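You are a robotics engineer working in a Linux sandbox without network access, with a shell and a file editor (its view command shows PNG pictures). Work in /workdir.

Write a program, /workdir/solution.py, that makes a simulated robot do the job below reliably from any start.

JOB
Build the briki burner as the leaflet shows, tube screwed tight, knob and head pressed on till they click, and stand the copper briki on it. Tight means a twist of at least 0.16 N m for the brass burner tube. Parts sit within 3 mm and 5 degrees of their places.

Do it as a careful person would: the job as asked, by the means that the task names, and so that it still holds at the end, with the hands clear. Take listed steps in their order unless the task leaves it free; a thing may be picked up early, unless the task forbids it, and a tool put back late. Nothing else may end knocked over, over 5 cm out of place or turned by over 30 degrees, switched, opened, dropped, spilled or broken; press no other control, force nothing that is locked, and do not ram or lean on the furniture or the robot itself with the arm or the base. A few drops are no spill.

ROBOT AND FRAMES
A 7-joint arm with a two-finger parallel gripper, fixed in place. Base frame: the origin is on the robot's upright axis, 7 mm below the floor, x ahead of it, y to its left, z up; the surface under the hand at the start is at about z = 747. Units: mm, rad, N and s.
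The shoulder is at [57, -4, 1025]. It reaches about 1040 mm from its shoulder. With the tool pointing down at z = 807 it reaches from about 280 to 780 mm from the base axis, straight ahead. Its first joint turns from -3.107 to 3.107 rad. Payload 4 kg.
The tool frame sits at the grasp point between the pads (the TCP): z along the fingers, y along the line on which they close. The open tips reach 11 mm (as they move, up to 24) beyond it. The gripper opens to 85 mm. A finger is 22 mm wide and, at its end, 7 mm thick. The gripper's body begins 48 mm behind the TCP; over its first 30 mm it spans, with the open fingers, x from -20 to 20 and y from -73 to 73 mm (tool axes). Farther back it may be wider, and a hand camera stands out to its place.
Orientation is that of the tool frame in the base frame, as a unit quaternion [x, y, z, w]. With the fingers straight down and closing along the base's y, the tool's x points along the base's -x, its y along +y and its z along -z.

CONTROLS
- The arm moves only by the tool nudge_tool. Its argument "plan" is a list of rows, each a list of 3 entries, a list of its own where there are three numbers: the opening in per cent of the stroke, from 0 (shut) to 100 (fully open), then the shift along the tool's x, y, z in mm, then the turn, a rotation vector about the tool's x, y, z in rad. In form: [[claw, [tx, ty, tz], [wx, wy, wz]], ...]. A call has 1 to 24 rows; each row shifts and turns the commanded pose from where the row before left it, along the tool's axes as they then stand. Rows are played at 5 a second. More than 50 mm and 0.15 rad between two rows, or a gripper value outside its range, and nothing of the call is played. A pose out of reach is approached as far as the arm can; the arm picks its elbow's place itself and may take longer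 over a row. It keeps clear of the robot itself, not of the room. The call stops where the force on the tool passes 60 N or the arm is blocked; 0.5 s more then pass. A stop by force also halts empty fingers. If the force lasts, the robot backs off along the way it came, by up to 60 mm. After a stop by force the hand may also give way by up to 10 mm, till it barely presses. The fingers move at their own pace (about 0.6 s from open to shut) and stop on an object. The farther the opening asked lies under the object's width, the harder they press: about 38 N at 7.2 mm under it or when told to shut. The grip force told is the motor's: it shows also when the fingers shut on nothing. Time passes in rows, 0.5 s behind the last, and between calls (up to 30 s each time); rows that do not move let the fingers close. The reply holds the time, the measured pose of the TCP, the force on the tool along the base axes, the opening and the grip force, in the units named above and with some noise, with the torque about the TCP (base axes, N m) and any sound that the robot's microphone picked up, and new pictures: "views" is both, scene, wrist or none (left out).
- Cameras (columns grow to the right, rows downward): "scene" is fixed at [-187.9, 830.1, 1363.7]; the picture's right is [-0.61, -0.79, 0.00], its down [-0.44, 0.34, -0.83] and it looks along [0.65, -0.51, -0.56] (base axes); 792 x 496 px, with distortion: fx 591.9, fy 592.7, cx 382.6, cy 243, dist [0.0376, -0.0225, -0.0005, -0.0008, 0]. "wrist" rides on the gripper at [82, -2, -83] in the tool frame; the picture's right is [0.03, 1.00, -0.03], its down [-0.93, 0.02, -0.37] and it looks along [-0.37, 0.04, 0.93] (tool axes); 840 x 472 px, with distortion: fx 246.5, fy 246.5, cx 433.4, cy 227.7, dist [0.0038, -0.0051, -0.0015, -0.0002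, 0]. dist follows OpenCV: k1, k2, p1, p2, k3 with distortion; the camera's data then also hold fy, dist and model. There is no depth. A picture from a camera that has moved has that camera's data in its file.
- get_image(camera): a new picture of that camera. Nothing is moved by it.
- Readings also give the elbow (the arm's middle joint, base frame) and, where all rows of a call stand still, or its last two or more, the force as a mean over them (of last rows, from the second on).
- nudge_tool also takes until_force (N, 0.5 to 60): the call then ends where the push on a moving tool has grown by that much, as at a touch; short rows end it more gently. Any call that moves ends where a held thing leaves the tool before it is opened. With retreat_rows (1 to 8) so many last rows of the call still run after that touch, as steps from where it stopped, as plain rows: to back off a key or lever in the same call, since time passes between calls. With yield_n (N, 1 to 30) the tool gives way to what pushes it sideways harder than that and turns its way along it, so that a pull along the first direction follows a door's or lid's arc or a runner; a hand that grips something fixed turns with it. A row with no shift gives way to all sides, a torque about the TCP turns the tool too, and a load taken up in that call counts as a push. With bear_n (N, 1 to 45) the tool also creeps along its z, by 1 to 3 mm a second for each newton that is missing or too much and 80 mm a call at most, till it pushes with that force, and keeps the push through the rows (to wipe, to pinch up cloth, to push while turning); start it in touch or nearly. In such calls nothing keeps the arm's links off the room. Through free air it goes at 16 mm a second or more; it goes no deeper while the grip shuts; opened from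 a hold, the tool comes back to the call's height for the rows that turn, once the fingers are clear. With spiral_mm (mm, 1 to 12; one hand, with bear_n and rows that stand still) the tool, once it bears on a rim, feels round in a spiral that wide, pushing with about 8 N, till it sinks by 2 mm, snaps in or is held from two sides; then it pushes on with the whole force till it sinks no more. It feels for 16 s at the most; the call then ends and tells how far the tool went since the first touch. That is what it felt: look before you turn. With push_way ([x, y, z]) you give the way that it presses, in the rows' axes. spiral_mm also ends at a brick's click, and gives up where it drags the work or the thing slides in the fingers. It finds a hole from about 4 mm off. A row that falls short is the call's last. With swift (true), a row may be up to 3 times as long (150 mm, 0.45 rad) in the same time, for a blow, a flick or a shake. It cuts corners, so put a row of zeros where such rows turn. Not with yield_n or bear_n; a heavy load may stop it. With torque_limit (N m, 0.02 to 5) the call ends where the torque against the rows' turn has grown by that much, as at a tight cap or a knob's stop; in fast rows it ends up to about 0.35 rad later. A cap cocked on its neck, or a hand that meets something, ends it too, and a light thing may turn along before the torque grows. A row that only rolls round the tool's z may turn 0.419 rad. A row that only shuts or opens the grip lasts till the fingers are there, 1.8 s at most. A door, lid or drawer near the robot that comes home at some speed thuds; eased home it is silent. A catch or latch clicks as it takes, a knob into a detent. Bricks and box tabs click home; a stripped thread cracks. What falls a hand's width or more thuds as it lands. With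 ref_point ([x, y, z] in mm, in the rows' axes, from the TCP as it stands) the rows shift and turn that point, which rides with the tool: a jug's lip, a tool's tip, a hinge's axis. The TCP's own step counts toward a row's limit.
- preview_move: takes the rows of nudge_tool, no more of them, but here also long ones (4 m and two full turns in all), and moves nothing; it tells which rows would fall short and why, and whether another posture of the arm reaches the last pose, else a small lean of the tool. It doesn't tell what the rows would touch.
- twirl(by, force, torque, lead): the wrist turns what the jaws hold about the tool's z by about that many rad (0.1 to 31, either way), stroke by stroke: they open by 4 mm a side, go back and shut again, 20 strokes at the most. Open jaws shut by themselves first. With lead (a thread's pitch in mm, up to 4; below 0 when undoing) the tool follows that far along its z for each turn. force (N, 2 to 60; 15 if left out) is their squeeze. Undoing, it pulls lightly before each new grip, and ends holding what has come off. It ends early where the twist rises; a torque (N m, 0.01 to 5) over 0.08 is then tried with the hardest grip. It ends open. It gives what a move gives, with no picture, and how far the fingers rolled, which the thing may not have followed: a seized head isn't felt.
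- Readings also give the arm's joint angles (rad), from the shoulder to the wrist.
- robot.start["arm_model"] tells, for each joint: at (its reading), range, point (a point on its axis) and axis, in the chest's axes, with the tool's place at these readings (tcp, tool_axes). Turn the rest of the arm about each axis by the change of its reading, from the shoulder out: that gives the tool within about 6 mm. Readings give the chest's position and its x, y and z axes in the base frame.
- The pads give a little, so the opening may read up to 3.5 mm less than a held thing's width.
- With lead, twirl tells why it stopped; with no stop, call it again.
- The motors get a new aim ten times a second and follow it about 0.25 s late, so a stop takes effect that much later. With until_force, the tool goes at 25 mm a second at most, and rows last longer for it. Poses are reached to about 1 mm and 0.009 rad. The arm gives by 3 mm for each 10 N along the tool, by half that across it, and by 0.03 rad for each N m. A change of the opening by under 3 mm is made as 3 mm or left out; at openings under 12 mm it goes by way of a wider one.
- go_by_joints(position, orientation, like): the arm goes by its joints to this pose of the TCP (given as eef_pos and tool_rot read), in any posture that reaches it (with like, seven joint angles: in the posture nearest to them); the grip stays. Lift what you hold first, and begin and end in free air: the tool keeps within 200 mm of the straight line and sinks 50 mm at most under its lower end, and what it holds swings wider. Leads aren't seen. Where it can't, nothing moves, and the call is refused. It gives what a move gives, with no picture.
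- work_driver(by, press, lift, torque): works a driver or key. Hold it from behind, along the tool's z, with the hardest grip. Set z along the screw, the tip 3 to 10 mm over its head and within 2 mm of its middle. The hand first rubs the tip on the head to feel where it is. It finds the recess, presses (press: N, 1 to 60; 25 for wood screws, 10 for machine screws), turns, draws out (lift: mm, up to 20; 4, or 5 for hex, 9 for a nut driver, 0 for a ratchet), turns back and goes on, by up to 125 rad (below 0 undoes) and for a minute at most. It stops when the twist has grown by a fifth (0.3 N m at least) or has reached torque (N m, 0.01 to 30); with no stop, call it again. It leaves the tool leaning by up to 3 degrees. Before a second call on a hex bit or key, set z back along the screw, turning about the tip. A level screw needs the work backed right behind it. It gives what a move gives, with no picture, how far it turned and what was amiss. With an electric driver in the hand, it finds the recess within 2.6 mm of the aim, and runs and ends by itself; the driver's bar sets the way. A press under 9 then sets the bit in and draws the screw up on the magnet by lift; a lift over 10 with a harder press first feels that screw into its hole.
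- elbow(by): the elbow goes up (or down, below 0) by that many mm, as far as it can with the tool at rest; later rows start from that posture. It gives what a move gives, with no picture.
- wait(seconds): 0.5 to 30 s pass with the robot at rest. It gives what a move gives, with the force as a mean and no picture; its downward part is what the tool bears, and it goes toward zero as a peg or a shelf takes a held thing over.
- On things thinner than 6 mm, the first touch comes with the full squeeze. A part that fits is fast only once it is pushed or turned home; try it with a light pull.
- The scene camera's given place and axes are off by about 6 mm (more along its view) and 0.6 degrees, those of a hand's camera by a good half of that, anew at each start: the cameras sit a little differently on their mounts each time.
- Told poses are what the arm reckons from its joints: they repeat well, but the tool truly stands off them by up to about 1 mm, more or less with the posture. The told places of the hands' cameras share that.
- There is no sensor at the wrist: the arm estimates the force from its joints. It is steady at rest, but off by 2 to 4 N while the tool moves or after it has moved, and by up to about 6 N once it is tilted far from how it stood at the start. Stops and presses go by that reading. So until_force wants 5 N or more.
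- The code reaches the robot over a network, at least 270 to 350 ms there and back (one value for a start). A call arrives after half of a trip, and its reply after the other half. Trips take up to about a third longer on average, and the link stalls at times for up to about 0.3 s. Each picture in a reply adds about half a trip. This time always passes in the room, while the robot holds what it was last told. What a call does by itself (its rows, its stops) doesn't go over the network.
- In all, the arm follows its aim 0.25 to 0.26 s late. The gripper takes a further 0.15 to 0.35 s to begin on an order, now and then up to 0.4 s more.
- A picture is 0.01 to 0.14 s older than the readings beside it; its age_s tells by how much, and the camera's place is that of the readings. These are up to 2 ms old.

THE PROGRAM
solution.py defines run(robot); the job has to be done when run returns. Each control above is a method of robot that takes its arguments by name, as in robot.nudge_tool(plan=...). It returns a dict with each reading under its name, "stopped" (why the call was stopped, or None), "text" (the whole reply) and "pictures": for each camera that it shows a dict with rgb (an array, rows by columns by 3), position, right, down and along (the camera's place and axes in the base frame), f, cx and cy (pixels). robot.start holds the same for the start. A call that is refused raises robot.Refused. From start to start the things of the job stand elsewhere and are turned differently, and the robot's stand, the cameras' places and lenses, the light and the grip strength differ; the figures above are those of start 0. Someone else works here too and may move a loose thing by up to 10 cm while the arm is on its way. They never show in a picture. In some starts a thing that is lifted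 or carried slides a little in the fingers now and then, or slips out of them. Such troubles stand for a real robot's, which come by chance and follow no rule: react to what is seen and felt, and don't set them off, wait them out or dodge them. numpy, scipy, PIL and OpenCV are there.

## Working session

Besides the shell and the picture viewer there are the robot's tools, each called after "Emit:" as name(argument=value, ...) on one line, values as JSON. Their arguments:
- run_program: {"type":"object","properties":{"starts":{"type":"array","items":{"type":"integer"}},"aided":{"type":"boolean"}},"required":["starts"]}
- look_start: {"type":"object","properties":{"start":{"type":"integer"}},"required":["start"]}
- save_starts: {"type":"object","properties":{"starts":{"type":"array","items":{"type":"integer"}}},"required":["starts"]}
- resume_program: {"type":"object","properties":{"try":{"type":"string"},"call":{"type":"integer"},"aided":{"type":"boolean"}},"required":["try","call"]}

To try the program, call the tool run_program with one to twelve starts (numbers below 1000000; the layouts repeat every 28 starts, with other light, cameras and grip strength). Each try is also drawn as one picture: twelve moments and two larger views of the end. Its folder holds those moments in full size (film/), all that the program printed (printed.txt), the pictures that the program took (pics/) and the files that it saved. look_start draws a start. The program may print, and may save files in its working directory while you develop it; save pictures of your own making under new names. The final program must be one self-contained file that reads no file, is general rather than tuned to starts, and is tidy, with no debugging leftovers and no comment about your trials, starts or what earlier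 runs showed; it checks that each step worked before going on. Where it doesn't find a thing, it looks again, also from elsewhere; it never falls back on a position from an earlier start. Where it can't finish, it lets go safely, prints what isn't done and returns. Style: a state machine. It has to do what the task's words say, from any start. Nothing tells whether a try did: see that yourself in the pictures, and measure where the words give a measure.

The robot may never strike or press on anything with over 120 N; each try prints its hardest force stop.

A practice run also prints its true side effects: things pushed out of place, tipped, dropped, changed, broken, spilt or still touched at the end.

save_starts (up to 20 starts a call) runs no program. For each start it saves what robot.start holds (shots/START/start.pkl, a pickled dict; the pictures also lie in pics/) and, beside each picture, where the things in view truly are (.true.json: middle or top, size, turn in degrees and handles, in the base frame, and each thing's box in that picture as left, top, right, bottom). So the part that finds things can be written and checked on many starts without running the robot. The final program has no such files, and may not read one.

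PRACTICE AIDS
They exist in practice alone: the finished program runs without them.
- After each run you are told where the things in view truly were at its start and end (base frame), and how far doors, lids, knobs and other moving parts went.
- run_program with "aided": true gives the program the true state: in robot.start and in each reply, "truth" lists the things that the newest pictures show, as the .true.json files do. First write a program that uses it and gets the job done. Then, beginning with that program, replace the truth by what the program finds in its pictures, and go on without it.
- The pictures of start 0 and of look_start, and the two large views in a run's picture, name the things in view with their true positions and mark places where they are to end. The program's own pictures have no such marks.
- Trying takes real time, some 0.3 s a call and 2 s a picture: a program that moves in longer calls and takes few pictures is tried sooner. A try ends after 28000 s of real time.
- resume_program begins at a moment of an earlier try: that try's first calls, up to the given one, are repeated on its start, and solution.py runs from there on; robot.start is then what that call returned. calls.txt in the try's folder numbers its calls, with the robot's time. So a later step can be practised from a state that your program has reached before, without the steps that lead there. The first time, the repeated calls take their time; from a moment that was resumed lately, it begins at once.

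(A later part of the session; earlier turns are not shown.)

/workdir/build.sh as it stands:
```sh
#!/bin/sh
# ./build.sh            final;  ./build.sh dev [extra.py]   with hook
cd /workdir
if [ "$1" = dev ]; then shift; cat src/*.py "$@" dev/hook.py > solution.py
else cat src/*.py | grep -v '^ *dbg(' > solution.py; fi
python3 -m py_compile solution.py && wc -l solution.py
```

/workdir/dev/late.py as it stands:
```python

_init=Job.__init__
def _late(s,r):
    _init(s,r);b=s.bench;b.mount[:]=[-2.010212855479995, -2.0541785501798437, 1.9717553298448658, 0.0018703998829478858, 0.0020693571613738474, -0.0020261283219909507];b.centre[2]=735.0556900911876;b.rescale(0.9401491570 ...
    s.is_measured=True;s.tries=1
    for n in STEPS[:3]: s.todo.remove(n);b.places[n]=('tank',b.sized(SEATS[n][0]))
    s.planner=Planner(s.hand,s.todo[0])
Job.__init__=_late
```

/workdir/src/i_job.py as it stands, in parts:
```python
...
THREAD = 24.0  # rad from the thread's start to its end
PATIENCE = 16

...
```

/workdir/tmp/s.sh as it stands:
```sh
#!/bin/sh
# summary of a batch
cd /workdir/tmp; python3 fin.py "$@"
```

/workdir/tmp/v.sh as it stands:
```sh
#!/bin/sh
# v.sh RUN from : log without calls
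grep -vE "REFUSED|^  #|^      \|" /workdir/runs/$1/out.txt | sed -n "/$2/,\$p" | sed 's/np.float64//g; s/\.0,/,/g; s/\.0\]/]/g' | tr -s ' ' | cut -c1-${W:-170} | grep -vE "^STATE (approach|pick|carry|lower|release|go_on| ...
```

```bash
cd /workdir && tmp/v.sh 050_start133 "spot head" | head -50
```

```text
spot head [([412, 729, 753], 180, 0.67), ([408, 737, 750], 81, 0.39), ([408, 737, 750], 81, 0.36)] ERR [-0.2 0.1 -0.1] 0.0 tilt 180
grasp seats inf None
grasp stands inf None
grasp beds 3.14 2.75
sight head [0.33 0.09 0. 0. ] q 1.00 in 0.98 shown 1.00 ERR [ 0.1 0.2 -0.1] 0.0 tilt 180
sight head [-0.27 -0.51 0. 0. ] q 1.00 in 0.98 shown 1.00 ERR [-0.2 -0.3 -0.1] 0.0 tilt 180
height 4.2 entry 0.0
 TRUE head [-2.29 0.19 4.14] tilt 98 vs 100 w 30.4
STATE find head
spot head [([353, 405, 750], 81, 0.47), ([352, 406, 750], 81, 0.45), ([357, 407, 750], 81, 0.32)] ERR [ 0.4 -0.6 1.3] 0.0 tilt 79
spot head [([351, 405, 750], 81, 0.62), ([351, 406, 750], 81, 0.61), ([353, 406, 750], 81, 0.49)] ERR [-0.6 -0.2 1.3] 0.0 tilt 79
grasp seats inf None
grasp stands 0.82 1.05
sight head [0.22 0.7 0. 0.03] q 0.70 in 0.98 shown 1.00 ERR [-0.6 0.4 1.3] 0.0 tilt 79
sight head [0.51 0.56 0. 0.02] q 0.75 in 0.98 shown 1.00 ERR [-0.3 0.9 1.3] 0.0 tilt 79
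height 2.3 entry 0.0
 TRUE head [-0.33 -0.29 1.94] tilt 3 vs 0 w 36.0
grasp seats 0.01 0.00
sight head [-1.03 2.18 0. 0. ] q 0.88 in 0.80 shown 1.00 ERR [-0. -0.8 -0.1] 0.0 tilt 0
sight head [0.14 0.06 0. 0. ] q 0.92 in 0.80 shown 1.00 ERR [ 0.1 -0.8 -0.1] 0.0 tilt 0
 TRUE head [ 0.82 -0.2 -1.09] tilt 0 vs 0 w 36.0
tank [-0.33 -0.3 0. -0.01] q 1.00 n 71 shown 0.55 ERR [-0.6 0.1 0. ] -0.2 tilt 0
height 1.6 entry 11.9
 TRUE head [ 0.09 0.26 -0.79] tilt 2 vs 0 w 36.0
STATE check head
seated head [0.39 0.2 0.67 0. ] q 0.74 in 0.83 shown 1.00 1 ERR [-0.2 0.3 0.3] 0.0 tilt 1
seated head [0.28 0.05 0.37 0. ] q 0.81 in 0.89 shown 1.00 2 ERR [-0.3 0.2 -0. ] 0.0 tilt 1
check [0.28 0.05 0.37] True
PRINT head: clicked home
grasp seats 1.35 0.00
sight block [ 0.1 -0.83 0. -0. ] q 1.00 in 0.97 shown 0.80 ERR [ 0.2 -0.1 -0.2] -0.1 tilt 0
sight block [ 0.14 -0.16 0. 0. ] q 1.00 in 0.97 shown 0.77 ERR [ 0.3 -0.2 -0.2] -0.1 tilt 0
 TRUE support 1 [-0.03 0.47 4.75] tilt 1 vs 0 w 6.4
tank [ 0.08 -0.32 0. 0. ] q 1.00 n 53 shown 0.58 ERR [-0.5 -0.2 0. ] -0.1 tilt 0
 TRUE support 1 [ 0.31 -0.17 4.05] tilt 1 vs 0 w 6.4
tank [-0.07 0.42 0. 0. ] q 0.95 n 39 shown 0.35 ERR [-0.6 0.2 0. ] -0.1 tilt 0
height 29.4 entry 25.6
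 TRUE support 1 [ 0.39 -0.21 4.55] tilt 1 vs 0 w 6.4
height 4.3
 TRUE support 1 [-0.49 0.43 4.3 ] tilt 1 vs 1 w 6.4
STATE check support 1
seated support 1 [0.64 0.54 0.84 0. ] q 0.91 in 0.98 shown 1.00 1 ERR [-1.2 0. 1. ] -0.1 tilt 2
check [0.64 0.54 0.84] False
PRINT support 1: in its place
grasp seats 1.21 0.00
sight block [-1.03 0.42 0. 0. ] q 1.00 in 0.91 shown 0.90 ERR [-0.7 0.2 -0.2] -0.1 tilt 0
sight block [ 0.17 -0.04 0. -0. ] q 1.00 in 0.90 shown 0.87 ERR [-0.5 0.2 -0.2] -0.1 tilt 0
 TRUE support 2 [-0.73 0.74 -0.89] tilt 0 vs 0 w 6.4
tank [-0.29 0.3 0. -0. ] q 1.00 n 52 shown 0.45 ERR [-0.9 -0.5 0. ] -0.1 tilt 0
 TRUE support 2 [-1.42 0.43 -1.89] tilt 0 vs 0 w 6.4
```

```bash
cd /workdir/tmp && python3 mklate.py 045_start143 1 409; python3 t67.py 045_start143 0 tube,0,495,251,-75; cd ..; ./build.sh dev dev/late.py
```

```text
tube rest0 [495. 251.] r502 yaw-105  > beds(w20 sl98 lean 4/1 tilt 98 c0.2) > stands(w20 sl68 lean 31/68 tilt 0 c0.5) > seats(w20 sl0 lean 0/0 tilt 0 c0.2) 8s
2177 solution.py
```

Emit:
resume_program(try="045_start143", call=181, aided=true)

```text
start 143: the program ran to its end; ended at 1083 s after 219 calls; force stops 0; side effects: none; picture: runs/051_start143/film.png
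truly, at the start (base frame, mm): blue burner tank middle [398.0, 257.0, 784.0], turned 22.0 degrees; steel wind shield middle [570.0, 392.0, 756.0], turned 168.0 degrees; black pot support middle [698.0, 164.0, 802.0], turned 161.0 degrees; black pot support middle [684.0, 126.0, 802.0], turned 161.0 degrees; black pot support middle [671.0, 87.0, 802.0], turned 161.0 degrees; copper briki middle [541.0, 177.0, 801.0], turned 36.0 degrees; black valve knob middle [344.0, 464.0, 757.0], turned 1.0 degrees; brass burner tube middle [310.0, 405.0, 760.0], turned -147.0 degrees; brass burner head middle [532.0, 530.0, 757.0], turned 67.0 degrees; small parts block middle [669.0, 131.0, 761.0], turned 161.0 degrees; briki burner leaflet middle [778.0, 417.0, 875.0], turned -46.0 degrees; blue trough lid middle [309.0, 600.0, 763.0], turned 52.0 degrees
truly, at the end (base frame, mm): blue burner tank middle [397.0, 257.0, 784.0], turned 22.0 degrees; steel wind shield middle [397.0, 257.0, 860.0], turned -50.0 degrees; black pot support middle [372.0, 225.0, 839.0], turned -128.0 degrees; black pot support middle [383.0, 294.0, 839.0], turned 112.0 degrees; black pot support middle [437.0, 251.0, 839.0], turned -9.0 degrees; copper briki middle [439.0, 250.0, 938.0], turned -9.0 degrees; black valve knob middle [416.0, 211.0, 806.0], turned -37.0 degrees; brass burner tube middle [397.0, 257.0, 838.0], turned 126.0 degrees; brass burner head middle [397.0, 257.0, 864.0], turned -62.0 degrees
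```

```bash
cd /workdir && tmp/v.sh 051_start143 "spot tube" | grep -E "spot tube|grasp|PRINT" | head -50
```

```text
spot tube [([495, 252, 764], 98, 0.42)] ERR [ 1.4 1.1 -0.5] 98.1 tilt 98
grasp seats inf None
grasp stands inf None
grasp beds 1.68 1.70
spot tube [([558, 257, 764], 98, 0.7)] ERR [-0.4 0.7 -0.5] 97.3 tilt 97
spot tube [([558, 257, 764], 98, 0.57)] ERR [-0.7 0.8 -0.5] 97.5 tilt 97
grasp seats inf None
grasp stands 1.38 1.18
grasp seats 0.27 0.00
PRINT tube: turned by 26 rad, to a twist of 0.25 N m
PRINT tube: in its place
grasp seats 0.22 0.00
PRINT shield: in its place
grasp seats 0.23 0.13
PRINT head: clicked home
grasp seats 1.19 0.00
PRINT support 1: in its place
grasp seats 1.27 0.00
PRINT support 2: in its place
grasp seats 0.69 0.00
PRINT support 3: it did not go into its seat
PRINT support 3: in its place
grasp seats 0.38 0.00
PRINT briki: in its place
PRINT The burner is built and the briki stands on it.
```

```bash
cd /workdir && sed -i 's/^PATIENCE = 16/PATIENCE = 30/' src/i_job.py && ./build.sh && awk 'length>120' solution.py; ./build.sh dev && cp -r src keep/src052; df -h /workdir | tail -1; du -sh runs
```

```text
2087 solution.py
        found += [Grasp(pose, table + 1.5, s * 39 * Z, about_z(roll) @ turn(side * X), s * BRIKI_HEIGHT, -12, -18, cost=2)
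                onward[alike] = self.best_target(targets, rolled(self.kind, grasp.tool.inverse(), Z), grasp.width, room)[0]
2161 solution.py
/dev/vda        252G   11G   71G  14% /
8.9G	runs
```

Emit:
run_program(starts=[144,145,146,147,148,149,150,151,152,153,154,155], aided=true)

```text
start 144: the program ran to its end; ended at 661 s after 262 calls; force stops 0; side effects: none; picture: runs/052_start144/film.png
truly, at the start (base frame, mm): blue burner tank middle [468.0, 478.0, 780.0], turned -119.0 degrees; steel wind shield middle [381.0, 600.0, 754.0], turned -56.0 degrees; black pot support middle [644.0, 242.0, 796.0], turned -101.0 degrees; black pot support middle [681.0, 234.0, 796.0], turned -101.0 degrees; black pot support middle [719.0, 227.0, 796.0], turned -101.0 degrees; copper briki middle [550.0, 361.0, 795.0], turned -148.0 degrees; black valve knob middle [223.0, 525.0, 755.0], turned -85.0 degrees; brass burner tube middle [456.0, 272.0, 758.0], turned 158.0 degrees; brass burner head middle [366.0, 406.0, 755.0], turned 64.0 degrees; small parts block middle [678.0, 219.0, 758.0], turned -101.0 degrees
truly, at the end (base frame, mm): blue burner tank middle [468.0, 478.0, 780.0], turned -119.0 degrees; steel wind shield middle [468.0, 477.0, 851.0], turned -101.0 degrees; black pot support middle [435.0, 458.0, 832.0], turned -149.0 degrees; black pot support middle [467.0, 516.0, 832.0], turned 91.0 degrees; black pot support middle [502.0, 460.0, 832.0], turned -29.0 degrees; copper briki middle [435.0, 458.0, 925.0], turned -150.0 degrees; black valve knob middle [428.0, 500.0, 801.0], turned -162.0 degrees; briki burner leaflet middle [640.0, 645.0, 873.0], turned -55.0 degrees

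start 145: the program ran to its end; ended at 728 s after 299 calls; force stops 0; side effects: none; picture: runs/052_start145/film.png
truly, at the start (base frame, mm): blue burner tank middle [539.0, 345.0, 771.0], turned 147.0 degrees; steel wind shield middle [348.0, 359.0, 743.0], turned 171.0 degrees; black pot support middle [541.0, 155.0, 788.0], turned -46.0 degrees; black pot support middle [570.0, 182.0, 788.0], turned -46.0 degrees; black pot support middle [598.0, 210.0, 788.0], turned -46.0 degrees; copper briki middle [759.0, 150.0, 787.0], turned -73.0 degrees; black valve knob middle [504.0, 78.0, 745.0], turned 75.0 degrees; brass burner tube middle [503.0, 214.0, 748.0], turned 65.0 degrees; brass burner head middle [437.0, 164.0, 745.0], turned 84.0 degrees; green coffee pack middle [529.0, -452.0, 754.0], turned -30.0 degrees
truly, at the end (base frame, mm): blue burner tank middle [539.0, 345.0, 771.0], turned 147.0 degrees; steel wind shield middle [539.0, 346.0, 845.0], turned 137.0 degrees; black pot support middle [521.0, 380.0, 825.0], turned 117.0 degrees; black pot support middle [517.0, 312.0, 825.0], turned -123.0 degrees; black pot support middle [579.0, 344.0, 825.0], turned -3.0 degrees; copper briki middle [520.0, 380.0, 922.0], turned 118.0 degrees; black valve knob middle [565.0, 385.0, 793.0], turned 97.0 degrees; brass burner tube middle [539.0, 345.0, 824.0], turned 120.0 degrees; brass burner head middle [539.0, 345.0, 849.0], turned 81.0 degrees; briki burner leaflet middle [796.0, 457.0, 874.0], turned -33.0 degrees; small parts block middle [580.0, 170.0, 748.0], turned -46.0 degrees

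start 146: the program ran to its end; ended at 1993 s after 758 calls; force stops 0; side effects: none; picture: runs/052_start146/film.png
truly, at the start (base frame, mm): blue burner tank middle [609.0, 334.0, 767.0], turned 118.0 degrees; steel wind shield middle [413.0, 478.0, 739.0], turned -58.0 degrees; black pot support middle [607.0, 138.0, 785.0], turned -40.0 degrees; black pot support middle [634.0, 169.0, 785.0], turned -40.0 degrees; black pot support middle [660.0, 201.0, 785.0], turned -40.0 degrees; copper briki middle [790.0, 242.0, 784.0], turned -49.0 degrees; black valve knob middle [369.0, 384.0, 740.0], turned 87.0 degrees; brass burner tube middle [707.0, 445.0, 743.0], turned 130.0 degrees; brass burner head middle [509.0, 203.0, 740.0], turned 179.0 degrees; brass thumb nut middle [135.0, 519.0, 739.0], turned -77.0 degrees; brass thumb nut middle [78.0, 565.0, 739.0], turned 13.0 degrees; blue trough lid middle [344.0, 599.0, 745.0], turned 53.0 degrees; batter trough middle [210.0, 684.0, 755.0], turned 48.0 degrees; batter sieve middle [282.0, 646.0, 742.0], turned 48.0 degrees; brass nozzle middle [21.0, 694.0, 761.0], turned -42.0 degrees; nozzle bar middle [162.0, 741.0, 746.0], turned 48.0 degrees
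truly, at the end (base frame, mm): blue burner tank middle [609.0, 334.0, 767.0], turned 118.0 degrees; steel wind shield middle [609.0, 334.0, 843.0], turned -102.0 degrees; black pot support middle [573.0, 315.0, 823.0], turned -152.0 degrees; black pot support middle [611.0, 375.0, 823.0], turned 88.0 degrees; black pot support middle [643.0, 313.0, 823.0], turned -32.0 degrees; copper briki middle [611.0, 377.0, 923.0], turned 88.0 degrees; black valve knob middle [652.0, 357.0, 789.0], turned 147.0 degrees; brass burner tube middle [609.0, 334.0, 821.0], turned 98.0 degrees; brass burner head middle [609.0, 334.0, 848.0], turned -153.0 degrees; small parts block middle [648.0, 157.0, 744.0], turned -38.0 degrees

start 147: the program ran to its end; ended at 1115 s after 448 calls; force stops 0; side effects: none; picture: runs/052_start147/film.png
truly, at the start (base frame, mm): blue burner tank middle [441.0, 230.0, 768.0], turned 152.0 degrees; steel wind shield middle [381.0, 528.0, 740.0], turned 61.0 degrees; black pot support middle [647.0, 271.0, 786.0], turned -103.0 degrees; black pot support middle [687.0, 262.0, 786.0], turned -103.0 degrees; black pot support middle [727.0, 252.0, 786.0], turned -103.0 degrees; copper briki middle [584.0, 61.0, 785.0], turned -177.0 degrees; black valve knob middle [492.0, 485.0, 742.0], turned -62.0 degrees; brass burner tube middle [562.0, 339.0, 745.0], turned -50.0 degrees; brass burner head middle [279.0, 339.0, 742.0], turned 5.0 degrees; blue trough lid middle [318.0, 591.0, 747.0], turned 40.0 degrees; batter sieve middle [272.0, 646.0, 742.0], turned 40.0 degrees; brass thumb nut middle [77.0, 606.0, 741.0], turned -25.0 degrees
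truly, at the end (base frame, mm): blue burner tank middle [442.0, 230.0, 768.0], turned 152.0 degrees; steel wind shield middle [441.0, 230.0, 845.0], turned 131.0 degrees; black pot support middle [422.0, 193.0, 825.0], turned -118.0 degrees; black pot support middle [420.0, 264.0, 824.0], turned 122.0 degrees; black pot support middle [483.0, 231.0, 825.0], turned 2.0 degrees; copper briki middle [420.0, 266.0, 924.0], turned 121.0 degrees; black valve knob middle [465.0, 273.0, 791.0], turned -75.0 degrees

start 148: the program ran to its end; ended at 725 s after 287 calls; force stops 0; side effects: none; picture: runs/052_start148/film.png
truly, at the start (base frame, mm): blue burner tank middle [424.0, 516.0, 768.0], turned 77.0 degrees; steel wind shield middle [313.0, 265.0, 742.0], turned -113.0 degrees; black pot support middle [413.0, 165.0, 785.0], turned -39.0 degrees; black pot support middle [438.0, 195.0, 785.0], turned -39.0 degrees; black pot support middle [462.0, 225.0, 785.0], turned -39.0 degrees; copper briki middle [662.0, 308.0, 784.0], turned 10.0 degrees; black valve knob middle [548.0, 375.0, 743.0], turned 130.0 degrees; brass burner tube middle [305.0, 426.0, 746.0], turned 47.0 degrees; brass burner head middle [357.0, 332.0, 743.0], turned 32.0 degrees; kitchen roll middle [646.0, 92.0, 849.0], turned -42.0 degrees; small parts block middle [450.0, 185.0, 746.0], turned -39.0 degrees
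truly, at the end (base frame, mm): blue burner tank middle [424.0, 514.0, 768.0], turned 76.0 degrees; steel wind shield middle [424.0, 515.0, 840.0], turned -98.0 degrees; black pot support middle [435.0, 477.0, 821.0], turned -74.0 degrees; black pot support middle [450.0, 542.0, 821.0], turned 46.0 degrees; black pot support middle [386.0, 523.0, 821.0], turned 166.0 degrees; copper briki middle [452.0, 542.0, 914.0], turned 47.0 degrees; brass burner tube middle [424.0, 514.0, 819.0], turned 6.0 degrees; brass burner head middle [424.0, 514.0, 844.0], turned 47.0 degrees; briki burner leaflet middle [693.0, 592.0, 860.0], turned -42.0 degrees; blue trough lid middle [267.0, 602.0, 749.0], turned 59.0 degrees

start 149: the program ran to its end; ended at 813 s after 317 calls; force stops 0; side effects: none; picture: runs/052_start149/film.png
truly, at the start (base frame, mm): blue burner tank middle [470.0, 186.0, 783.0], turned 122.0 degrees; steel wind shield middle [290.0, 342.0, 757.0], turned -96.0 degrees; black pot support middle [610.0, 145.0, 799.0], turned -54.0 degrees; black pot support middle [641.0, 167.0, 799.0], turned -54.0 degrees; black pot support middle [672.0, 189.0, 799.0], turned -54.0 degrees; copper briki middle [790.0, 78.0, 798.0], turned 37.0 degrees; black valve knob middle [354.0, 430.0, 758.0], turned -11.0 degrees; brass burner tube middle [601.0, 328.0, 761.0], turned 128.0 degrees; brass burner head middle [486.0, 372.0, 758.0], turned -143.0 degrees; small parts block middle [650.0, 155.0, 761.0], turned -54.0 degrees; briki burner leaflet middle [792.0, 378.0, 880.0], turned -43.0 degrees; blue trough lid middle [341.0, 546.0, 764.0], turned 23.0 degrees; tumbler middle [522.0, 632.0, 795.0], turned -12.0 degrees
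truly, at the end (base frame, mm): blue burner tank middle [469.0, 187.0, 783.0], turned 97.0 degrees; steel wind shield middle [469.0, 187.0, 853.0], turned -136.0 degrees; black pot support middle [430.0, 182.0, 835.0], turned -173.0 degrees; black pot support middle [484.0, 221.0, 834.0], turned 67.0 degrees; black pot support middle [491.0, 156.0, 834.0], turned -53.0 degrees; copper briki middle [486.0, 222.0, 926.0], turned 63.0 degrees; black valve knob middle [514.0, 192.0, 804.0], turned -67.0 degrees; brass burner tube middle [469.0, 187.0, 833.0], turned -8.0 degrees; brass burner head middle [469.0, 187.0, 858.0], turned -167.0 degrees; small parts block middle [644.0, 158.0, 761.0], turned -49.0 degrees

start 150: the program ran to its end; ended at 778 s after 311 calls; force stops 1, the hardest at 60 N; side effects: none; picture: runs/052_start150/film.png
truly, at the start (base frame, mm): blue burner tank middle [493.0, 406.0, 775.0], turned -40.0 degrees; steel wind shield middle [297.0, 568.0, 749.0], turned -51.0 degrees; black pot support middle [506.0, 223.0, 792.0], turned -35.0 degrees; black pot support middle [527.0, 254.0, 792.0], turned -35.0 degrees; black pot support middle [548.0, 285.0, 792.0], turned -35.0 degrees; copper briki middle [689.0, 337.0, 791.0], turned 167.0 degrees; black valve knob middle [603.0, 444.0, 751.0], turned 58.0 degrees; brass burner tube middle [407.0, 331.0, 753.0], turned -154.0 degrees; brass burner head middle [295.0, 334.0, 751.0], turned 8.0 degrees; small parts block middle [540.0, 245.0, 754.0], turned -35.0 degrees; green coffee pack middle [462.0, -238.0, 763.0], turned -49.0 degrees
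truly, at the end (base frame, mm): blue burner tank middle [493.0, 406.0, 775.0], turned -47.0 degrees; steel wind shield middle [493.0, 406.0, 846.0], turned -79.0 degrees; black pot support middle [521.0, 432.0, 827.0], turned 43.0 degrees; black pot support middle [502.0, 369.0, 827.0], turned -77.0 degrees; black pot support middle [457.0, 417.0, 827.0], turned 163.0 degrees; copper briki middle [500.0, 367.0, 918.0], turned -80.0 degrees; black valve knob middle [460.0, 375.0, 796.0], turned 85.0 degrees; brass burner tube middle [493.0, 406.0, 825.0], turned 65.0 degrees; brass burner head middle [493.0, 406.0, 850.0], turned -10.0 degrees; small parts block middle [539.0, 245.0, 754.0], turned -35.0 degrees

start 151: the program ran to its end; ended at 647 s after 271 calls; force stops 0; side effects: none; picture: runs/052_start151/film.png
truly, at the start (base frame, mm): blue burner tank middle [643.0, 294.0, 768.0], turned -53.0 degrees; steel wind shield middle [524.0, 490.0, 741.0], turned -157.0 degrees; black pot support middle [622.0, 28.0, 785.0], turned -77.0 degrees; black pot support middle [661.0, 37.0, 785.0], turned -77.0 degrees; black pot support middle [700.0, 46.0, 785.0], turned -77.0 degrees; copper briki middle [793.0, 89.0, 784.0], turned 132.0 degrees; black valve knob middle [549.0, 234.0, 742.0], turned 22.0 degrees; brass burner tube middle [836.0, 218.0, 745.0], turned 134.0 degrees; brass burner head middle [574.0, 181.0, 742.0], turned -44.0 degrees; green coffee pack middle [536.0, -411.0, 753.0], turned -67.0 degrees; yellow sesame bar box middle [507.0, -563.0, 745.0], turned -89.0 degrees; small parts block middle [665.0, 21.0, 746.0], turned -77.0 degrees
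truly, at the end (base frame, mm): blue burner tank middle [643.0, 294.0, 768.0], turned -57.0 degrees; steel wind shield middle [643.0, 294.0, 842.0], turned -140.0 degrees; black pot support middle [676.0, 316.0, 822.0], turned 33.0 degrees; black pot support middle [645.0, 255.0, 822.0], turned -87.0 degrees; black pot support middle [608.0, 312.0, 822.0], turned 153.0 degrees; copper briki middle [644.0, 253.0, 919.0], turned -85.0 degrees; black valve knob middle [603.0, 268.0, 790.0], turned -21.0 degrees; brass burner tube middle [643.0, 294.0, 821.0], turned 132.0 degrees; brass burner head middle [643.0, 294.0, 848.0], turned -44.0 degrees

start 152: the program ran to its end; ended at 690 s after 263 calls; force stops 0; side effects: none; picture: runs/052_start152/film.png
truly, at the start (base frame, mm): blue burner tank middle [563.0, 319.0, 769.0], turned 47.0 degrees; steel wind shield middle [455.0, 488.0, 742.0], turned 5.0 degrees; black pot support middle [727.0, 218.0, 786.0], turned -133.0 degrees; black pot support middle [755.0, 191.0, 786.0], turned -133.0 degrees; black pot support middle [784.0, 164.0, 786.0], turned -133.0 degrees; copper briki middle [641.0, 97.0, 785.0], turned 22.0 degrees; black valve knob middle [460.0, 390.0, 744.0], turned -66.0 degrees; brass burner tube middle [246.0, 453.0, 746.0], turned -62.0 degrees; brass burner head middle [362.0, 426.0, 744.0], turned -13.0 degrees; small parts block middle [744.0, 179.0, 747.0], turned -133.0 degrees
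truly, at the end (base frame, mm): blue burner tank middle [523.0, 269.0, 769.0], turned 45.0 degrees; steel wind shield middle [523.0, 269.0, 842.0], turned -11.0 degrees; black pot support middle [513.0, 230.0, 823.0], turned -105.0 degrees; black pot support middle [494.0, 297.0, 823.0], turned 135.0 degrees; black pot support middle [560.0, 279.0, 822.0], turned 15.0 degrees; copper briki middle [562.0, 280.0, 917.0], turned 16.0 degrees; black valve knob middle [556.0, 236.0, 791.0], turned -36.0 degrees; brass burner tube middle [523.0, 269.0, 821.0], turned 107.0 degrees; brass burner head middle [523.0, 269.0, 848.0], turned -44.0 degrees

start 153: the program ran to its end; ended at 1204 s after 455 calls; force stops 0; side effects: none; picture: runs/052_start153/film.png
truly, at the start (base frame, mm): blue burner tank middle [463.0, 256.0, 768.0], turned -79.0 degrees; steel wind shield middle [638.0, 350.0, 740.0], turned -30.0 degrees; black pot support middle [749.0, 160.0, 786.0], turned -99.0 degrees; black pot support middle [789.0, 153.0, 786.0], turned -99.0 degrees; black pot support middle [830.0, 146.0, 786.0], turned -99.0 degrees; copper briki middle [588.0, 144.0, 785.0], turned -145.0 degrees; black valve knob middle [484.0, 429.0, 741.0], turned -111.0 degrees; brass burner tube middle [298.0, 441.0, 744.0], turned 156.0 degrees; brass burner head middle [558.0, 473.0, 741.0], turned 89.0 degrees; small parts block middle [787.0, 136.0, 745.0], turned -99.0 degrees; green coffee pack middle [466.0, -364.0, 751.0], turned -13.0 degrees
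truly, at the end (base frame, mm): blue burner tank middle [462.0, 256.0, 768.0], turned -79.0 degrees; steel wind shield middle [463.0, 257.0, 844.0], turned -21.0 degrees; black pot support middle [502.0, 264.0, 824.0], turned 11.0 degrees; black pot support middle [435.0, 287.0, 824.0], turned 130.0 degrees; black pot support middle [449.0, 218.0, 824.0], turned -109.0 degrees; copper briki middle [448.0, 217.0, 924.0], turned -112.0 degrees; black valve knob middle [414.0, 247.0, 791.0], turned -117.0 degrees; brass burner tube middle [462.0, 256.0, 822.0], turned 65.0 degrees; brass burner head middle [462.0, 256.0, 852.0], turned 69.0 degrees

start 154: the program ran to its end; ended at 1516 s after 485 calls; force stops 0; side effects: none; picture: runs/052_start154/film.png
truly, at the start (base frame, mm): blue burner tank middle [403.0, 376.0, 773.0], turned 90.0 degrees; steel wind shield middle [423.0, 553.0, 747.0], turned -71.0 degrees; black pot support middle [755.0, 244.0, 790.0], turned 88.0 degrees; black pot support middle [717.0, 246.0, 790.0], turned 88.0 degrees; black pot support middle [679.0, 247.0, 790.0], turned 88.0 degrees; copper briki middle [613.0, 340.0, 789.0], turned -140.0 degrees; black valve knob middle [260.0, 409.0, 748.0], turned -45.0 degrees; brass burner tube middle [471.0, 229.0, 751.0], turned -105.0 degrees; brass burner head middle [366.0, 228.0, 748.0], turned -103.0 degrees; blue trough lid middle [256.0, 614.0, 754.0], turned 7.0 degrees; brass thumb nut middle [33.0, 578.0, 749.0], turned -30.0 degrees; batter sieve middle [143.0, 677.0, 751.0], turned 52.0 degrees; batter trough middle [92.0, 727.0, 763.0], turned 51.0 degrees
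truly, at the end (base frame, mm): blue burner tank middle [402.0, 373.0, 773.0], turned 92.0 degrees; steel wind shield middle [399.0, 373.0, 805.0], turned -129.0 degrees; black pot support middle [755.0, 244.0, 790.0], turned 88.0 degrees; black pot support middle [717.0, 246.0, 790.0], turned 88.0 degrees; black pot support middle [679.0, 247.0, 790.0], turned 88.0 degrees; copper briki middle [613.0, 340.0, 789.0], turned -140.0 degrees; black valve knob middle [447.0, 374.0, 794.0], turned -75.0 degrees; brass burner tube middle [450.0, 286.0, 751.0], turned -106.0 degrees; brass burner head middle [363.0, 226.0, 748.0], turned -107.0 degrees; blue trough lid middle [256.0, 614.0, 754.0], turned 7.0 degrees

start 155: the program ran to its end; ended at 617 s after 229 calls; force stops 0; side effects: none; picture: runs/052_start155/film.png
truly, at the start (base frame, mm): blue burner tank middle [517.0, 441.0, 769.0], turned 98.0 degrees; steel wind shield middle [442.0, 584.0, 741.0], turned -141.0 degrees; black pot support middle [559.0, 150.0, 787.0], turned -25.0 degrees; black pot support middle [576.0, 187.0, 787.0], turned -25.0 degrees; black pot support middle [593.0, 224.0, 787.0], turned -25.0 degrees; copper briki middle [720.0, 296.0, 786.0], turned 55.0 degrees; black valve knob middle [413.0, 296.0, 743.0], turned 156.0 degrees; brass burner tube middle [356.0, 464.0, 745.0], turned 30.0 degrees; brass burner head middle [621.0, 327.0, 743.0], turned -150.0 degrees; small parts block middle [591.0, 180.0, 746.0], turned -25.0 degrees
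truly, at the end (base frame, mm): blue burner tank middle [518.0, 441.0, 769.0], turned 97.0 degrees; steel wind shield middle [518.0, 442.0, 845.0], turned -75.0 degrees; black pot support middle [533.0, 479.0, 825.0], turned 67.0 degrees; black pot support middle [477.0, 437.0, 825.0], turned -173.0 degrees; copper briki middle [535.0, 481.0, 924.0], turned 66.0 degrees; brass burner tube middle [518.0, 441.0, 823.0], turned 11.0 degrees; brass burner head middle [518.0, 441.0, 851.0], turned 141.0 degrees
```

```bash
cd /workdir && tmp/s.sh 052
```

```text
052_start144 L4 t660 F36 snaps2 ref1 briki off1.2 yaw-1 tilt0 dz 1 1 -0 0 -0,-0,1 0
052_start145 L5 t728 F36 snaps2 ref0 briki off1.4 yaw1 tilt0 dz -0 0 -1 -0 -1,-1,-1 -0
052_start146 L6 t1993 F34 snaps2 ref7 briki off0.6 yaw0 tilt0 dz 1 1 -0 -0 -1,0,-1 -0
     1 knob: it slipped out of the fingers
     18 knob: it did not go into its seat
     1 heard: thud
     1 knob: it slipped out of the fingers
     1 tube: it slipped out of the fingers
     1 heard: thud
     2 head: it slipped out of the fingers
     1 heard: thud
     2 head: it slipped out of the fingers
     1 briki: it slipped out of the fingers
052_start147 L7 t1115 F33 snaps2 ref8 briki off0.5 yaw-1 tilt0 dz 0 1 -0 -0 -1,-1,-1 -0
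     1 heard: thud
     1 tube: it slipped out of the fingers
     1 heard: thud
     1 tube: it slipped out of the fingers
     2 tube: the fingers did not close on it
     1 shield: it slipped out of the fingers
     3 support 3: it did not go into its seat
052_start148 L8 t725 F40 snaps2 ref0 briki off1.4 yaw1 tilt0 dz 0 1 -0 0 0,-1,-1 -1
     1 briki: it is no longer where it was seen
052_start149 L9 t813 F23 snaps2 ref5 briki off0.8 yaw-4 tilt0 dz 1 1 0 1 0,0,0 0
     1 tube: turned by 22 rad, to a twist of 0.31 N m
     1 briki: it slipped out of the fingers
052_start150 L10 t778 F44 snaps2 ref0 briki off0.5 yaw-3 tilt0 dz 0 -0 -1 -0 -1,-1,-1 -1
     1 tube: it slipped out of the fingers
     1 heard: thud
     1 shield: it slipped out of the fingers
     1 shield: it is no longer where it was seen
     1 stopped in row 2: the force on the tool passed its limit at 60 N (the readings are from after the stop); the c
052_start151 L11 t647 F34 snaps2 ref0 briki off2.6 yaw2 tilt0 dz 1 1 -1 -0 -1,-1,-1 -0
052_start152 L12 t690 F42 snaps2 ref0 briki off0.2 yaw1 tilt1 dz 0 1 -0 1 0,0,-1 -1
     1 knob: the tank is no longer where it was seen
052_start153 L13 t1204 F21 snaps2 ref5 briki off2.0 yaw-3 tilt0 dz 1 1 -0 3 -1,0,-1 -0
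     1 support 3: the hand met something on its way
     8 support 3: it is no longer where it was seen
     1 support 3: the hand met something on its way
     1 support 3: the fingers met something on the way down
     1 briki: it slipped out of the fingers
052_start154 L14 t1515 F23 snaps1 ref0 briki off241.3 yaw158 tilt0 dz 1 -61 -45 -100 -36,-36,-36 -129
     1 knob: the table was not felt where it was seen
     1 tube: turned by 3 rad, to a twist of 0.00 N m
     1 tube: turned by 7 rad, to a twist of 0.01 N m
     1 tube: turned by 4 rad, to a twist of 0.00 N m
     1 tube: turned by 13 rad, to a twist of 0.05 N m
     1 tube: turned by 17 rad, to a twist of 0.26 N m
     1 shield: it is not in its place
     14 shield: it was not found
     1 Not done: shield, head, support 1, support 2, support 3, briki.
052_start155 L15 t617 F11 snaps2 ref1 briki off1.3 yaw-1 tilt0 dz 0 0 -1 1 -0,-0,-0 -0
```

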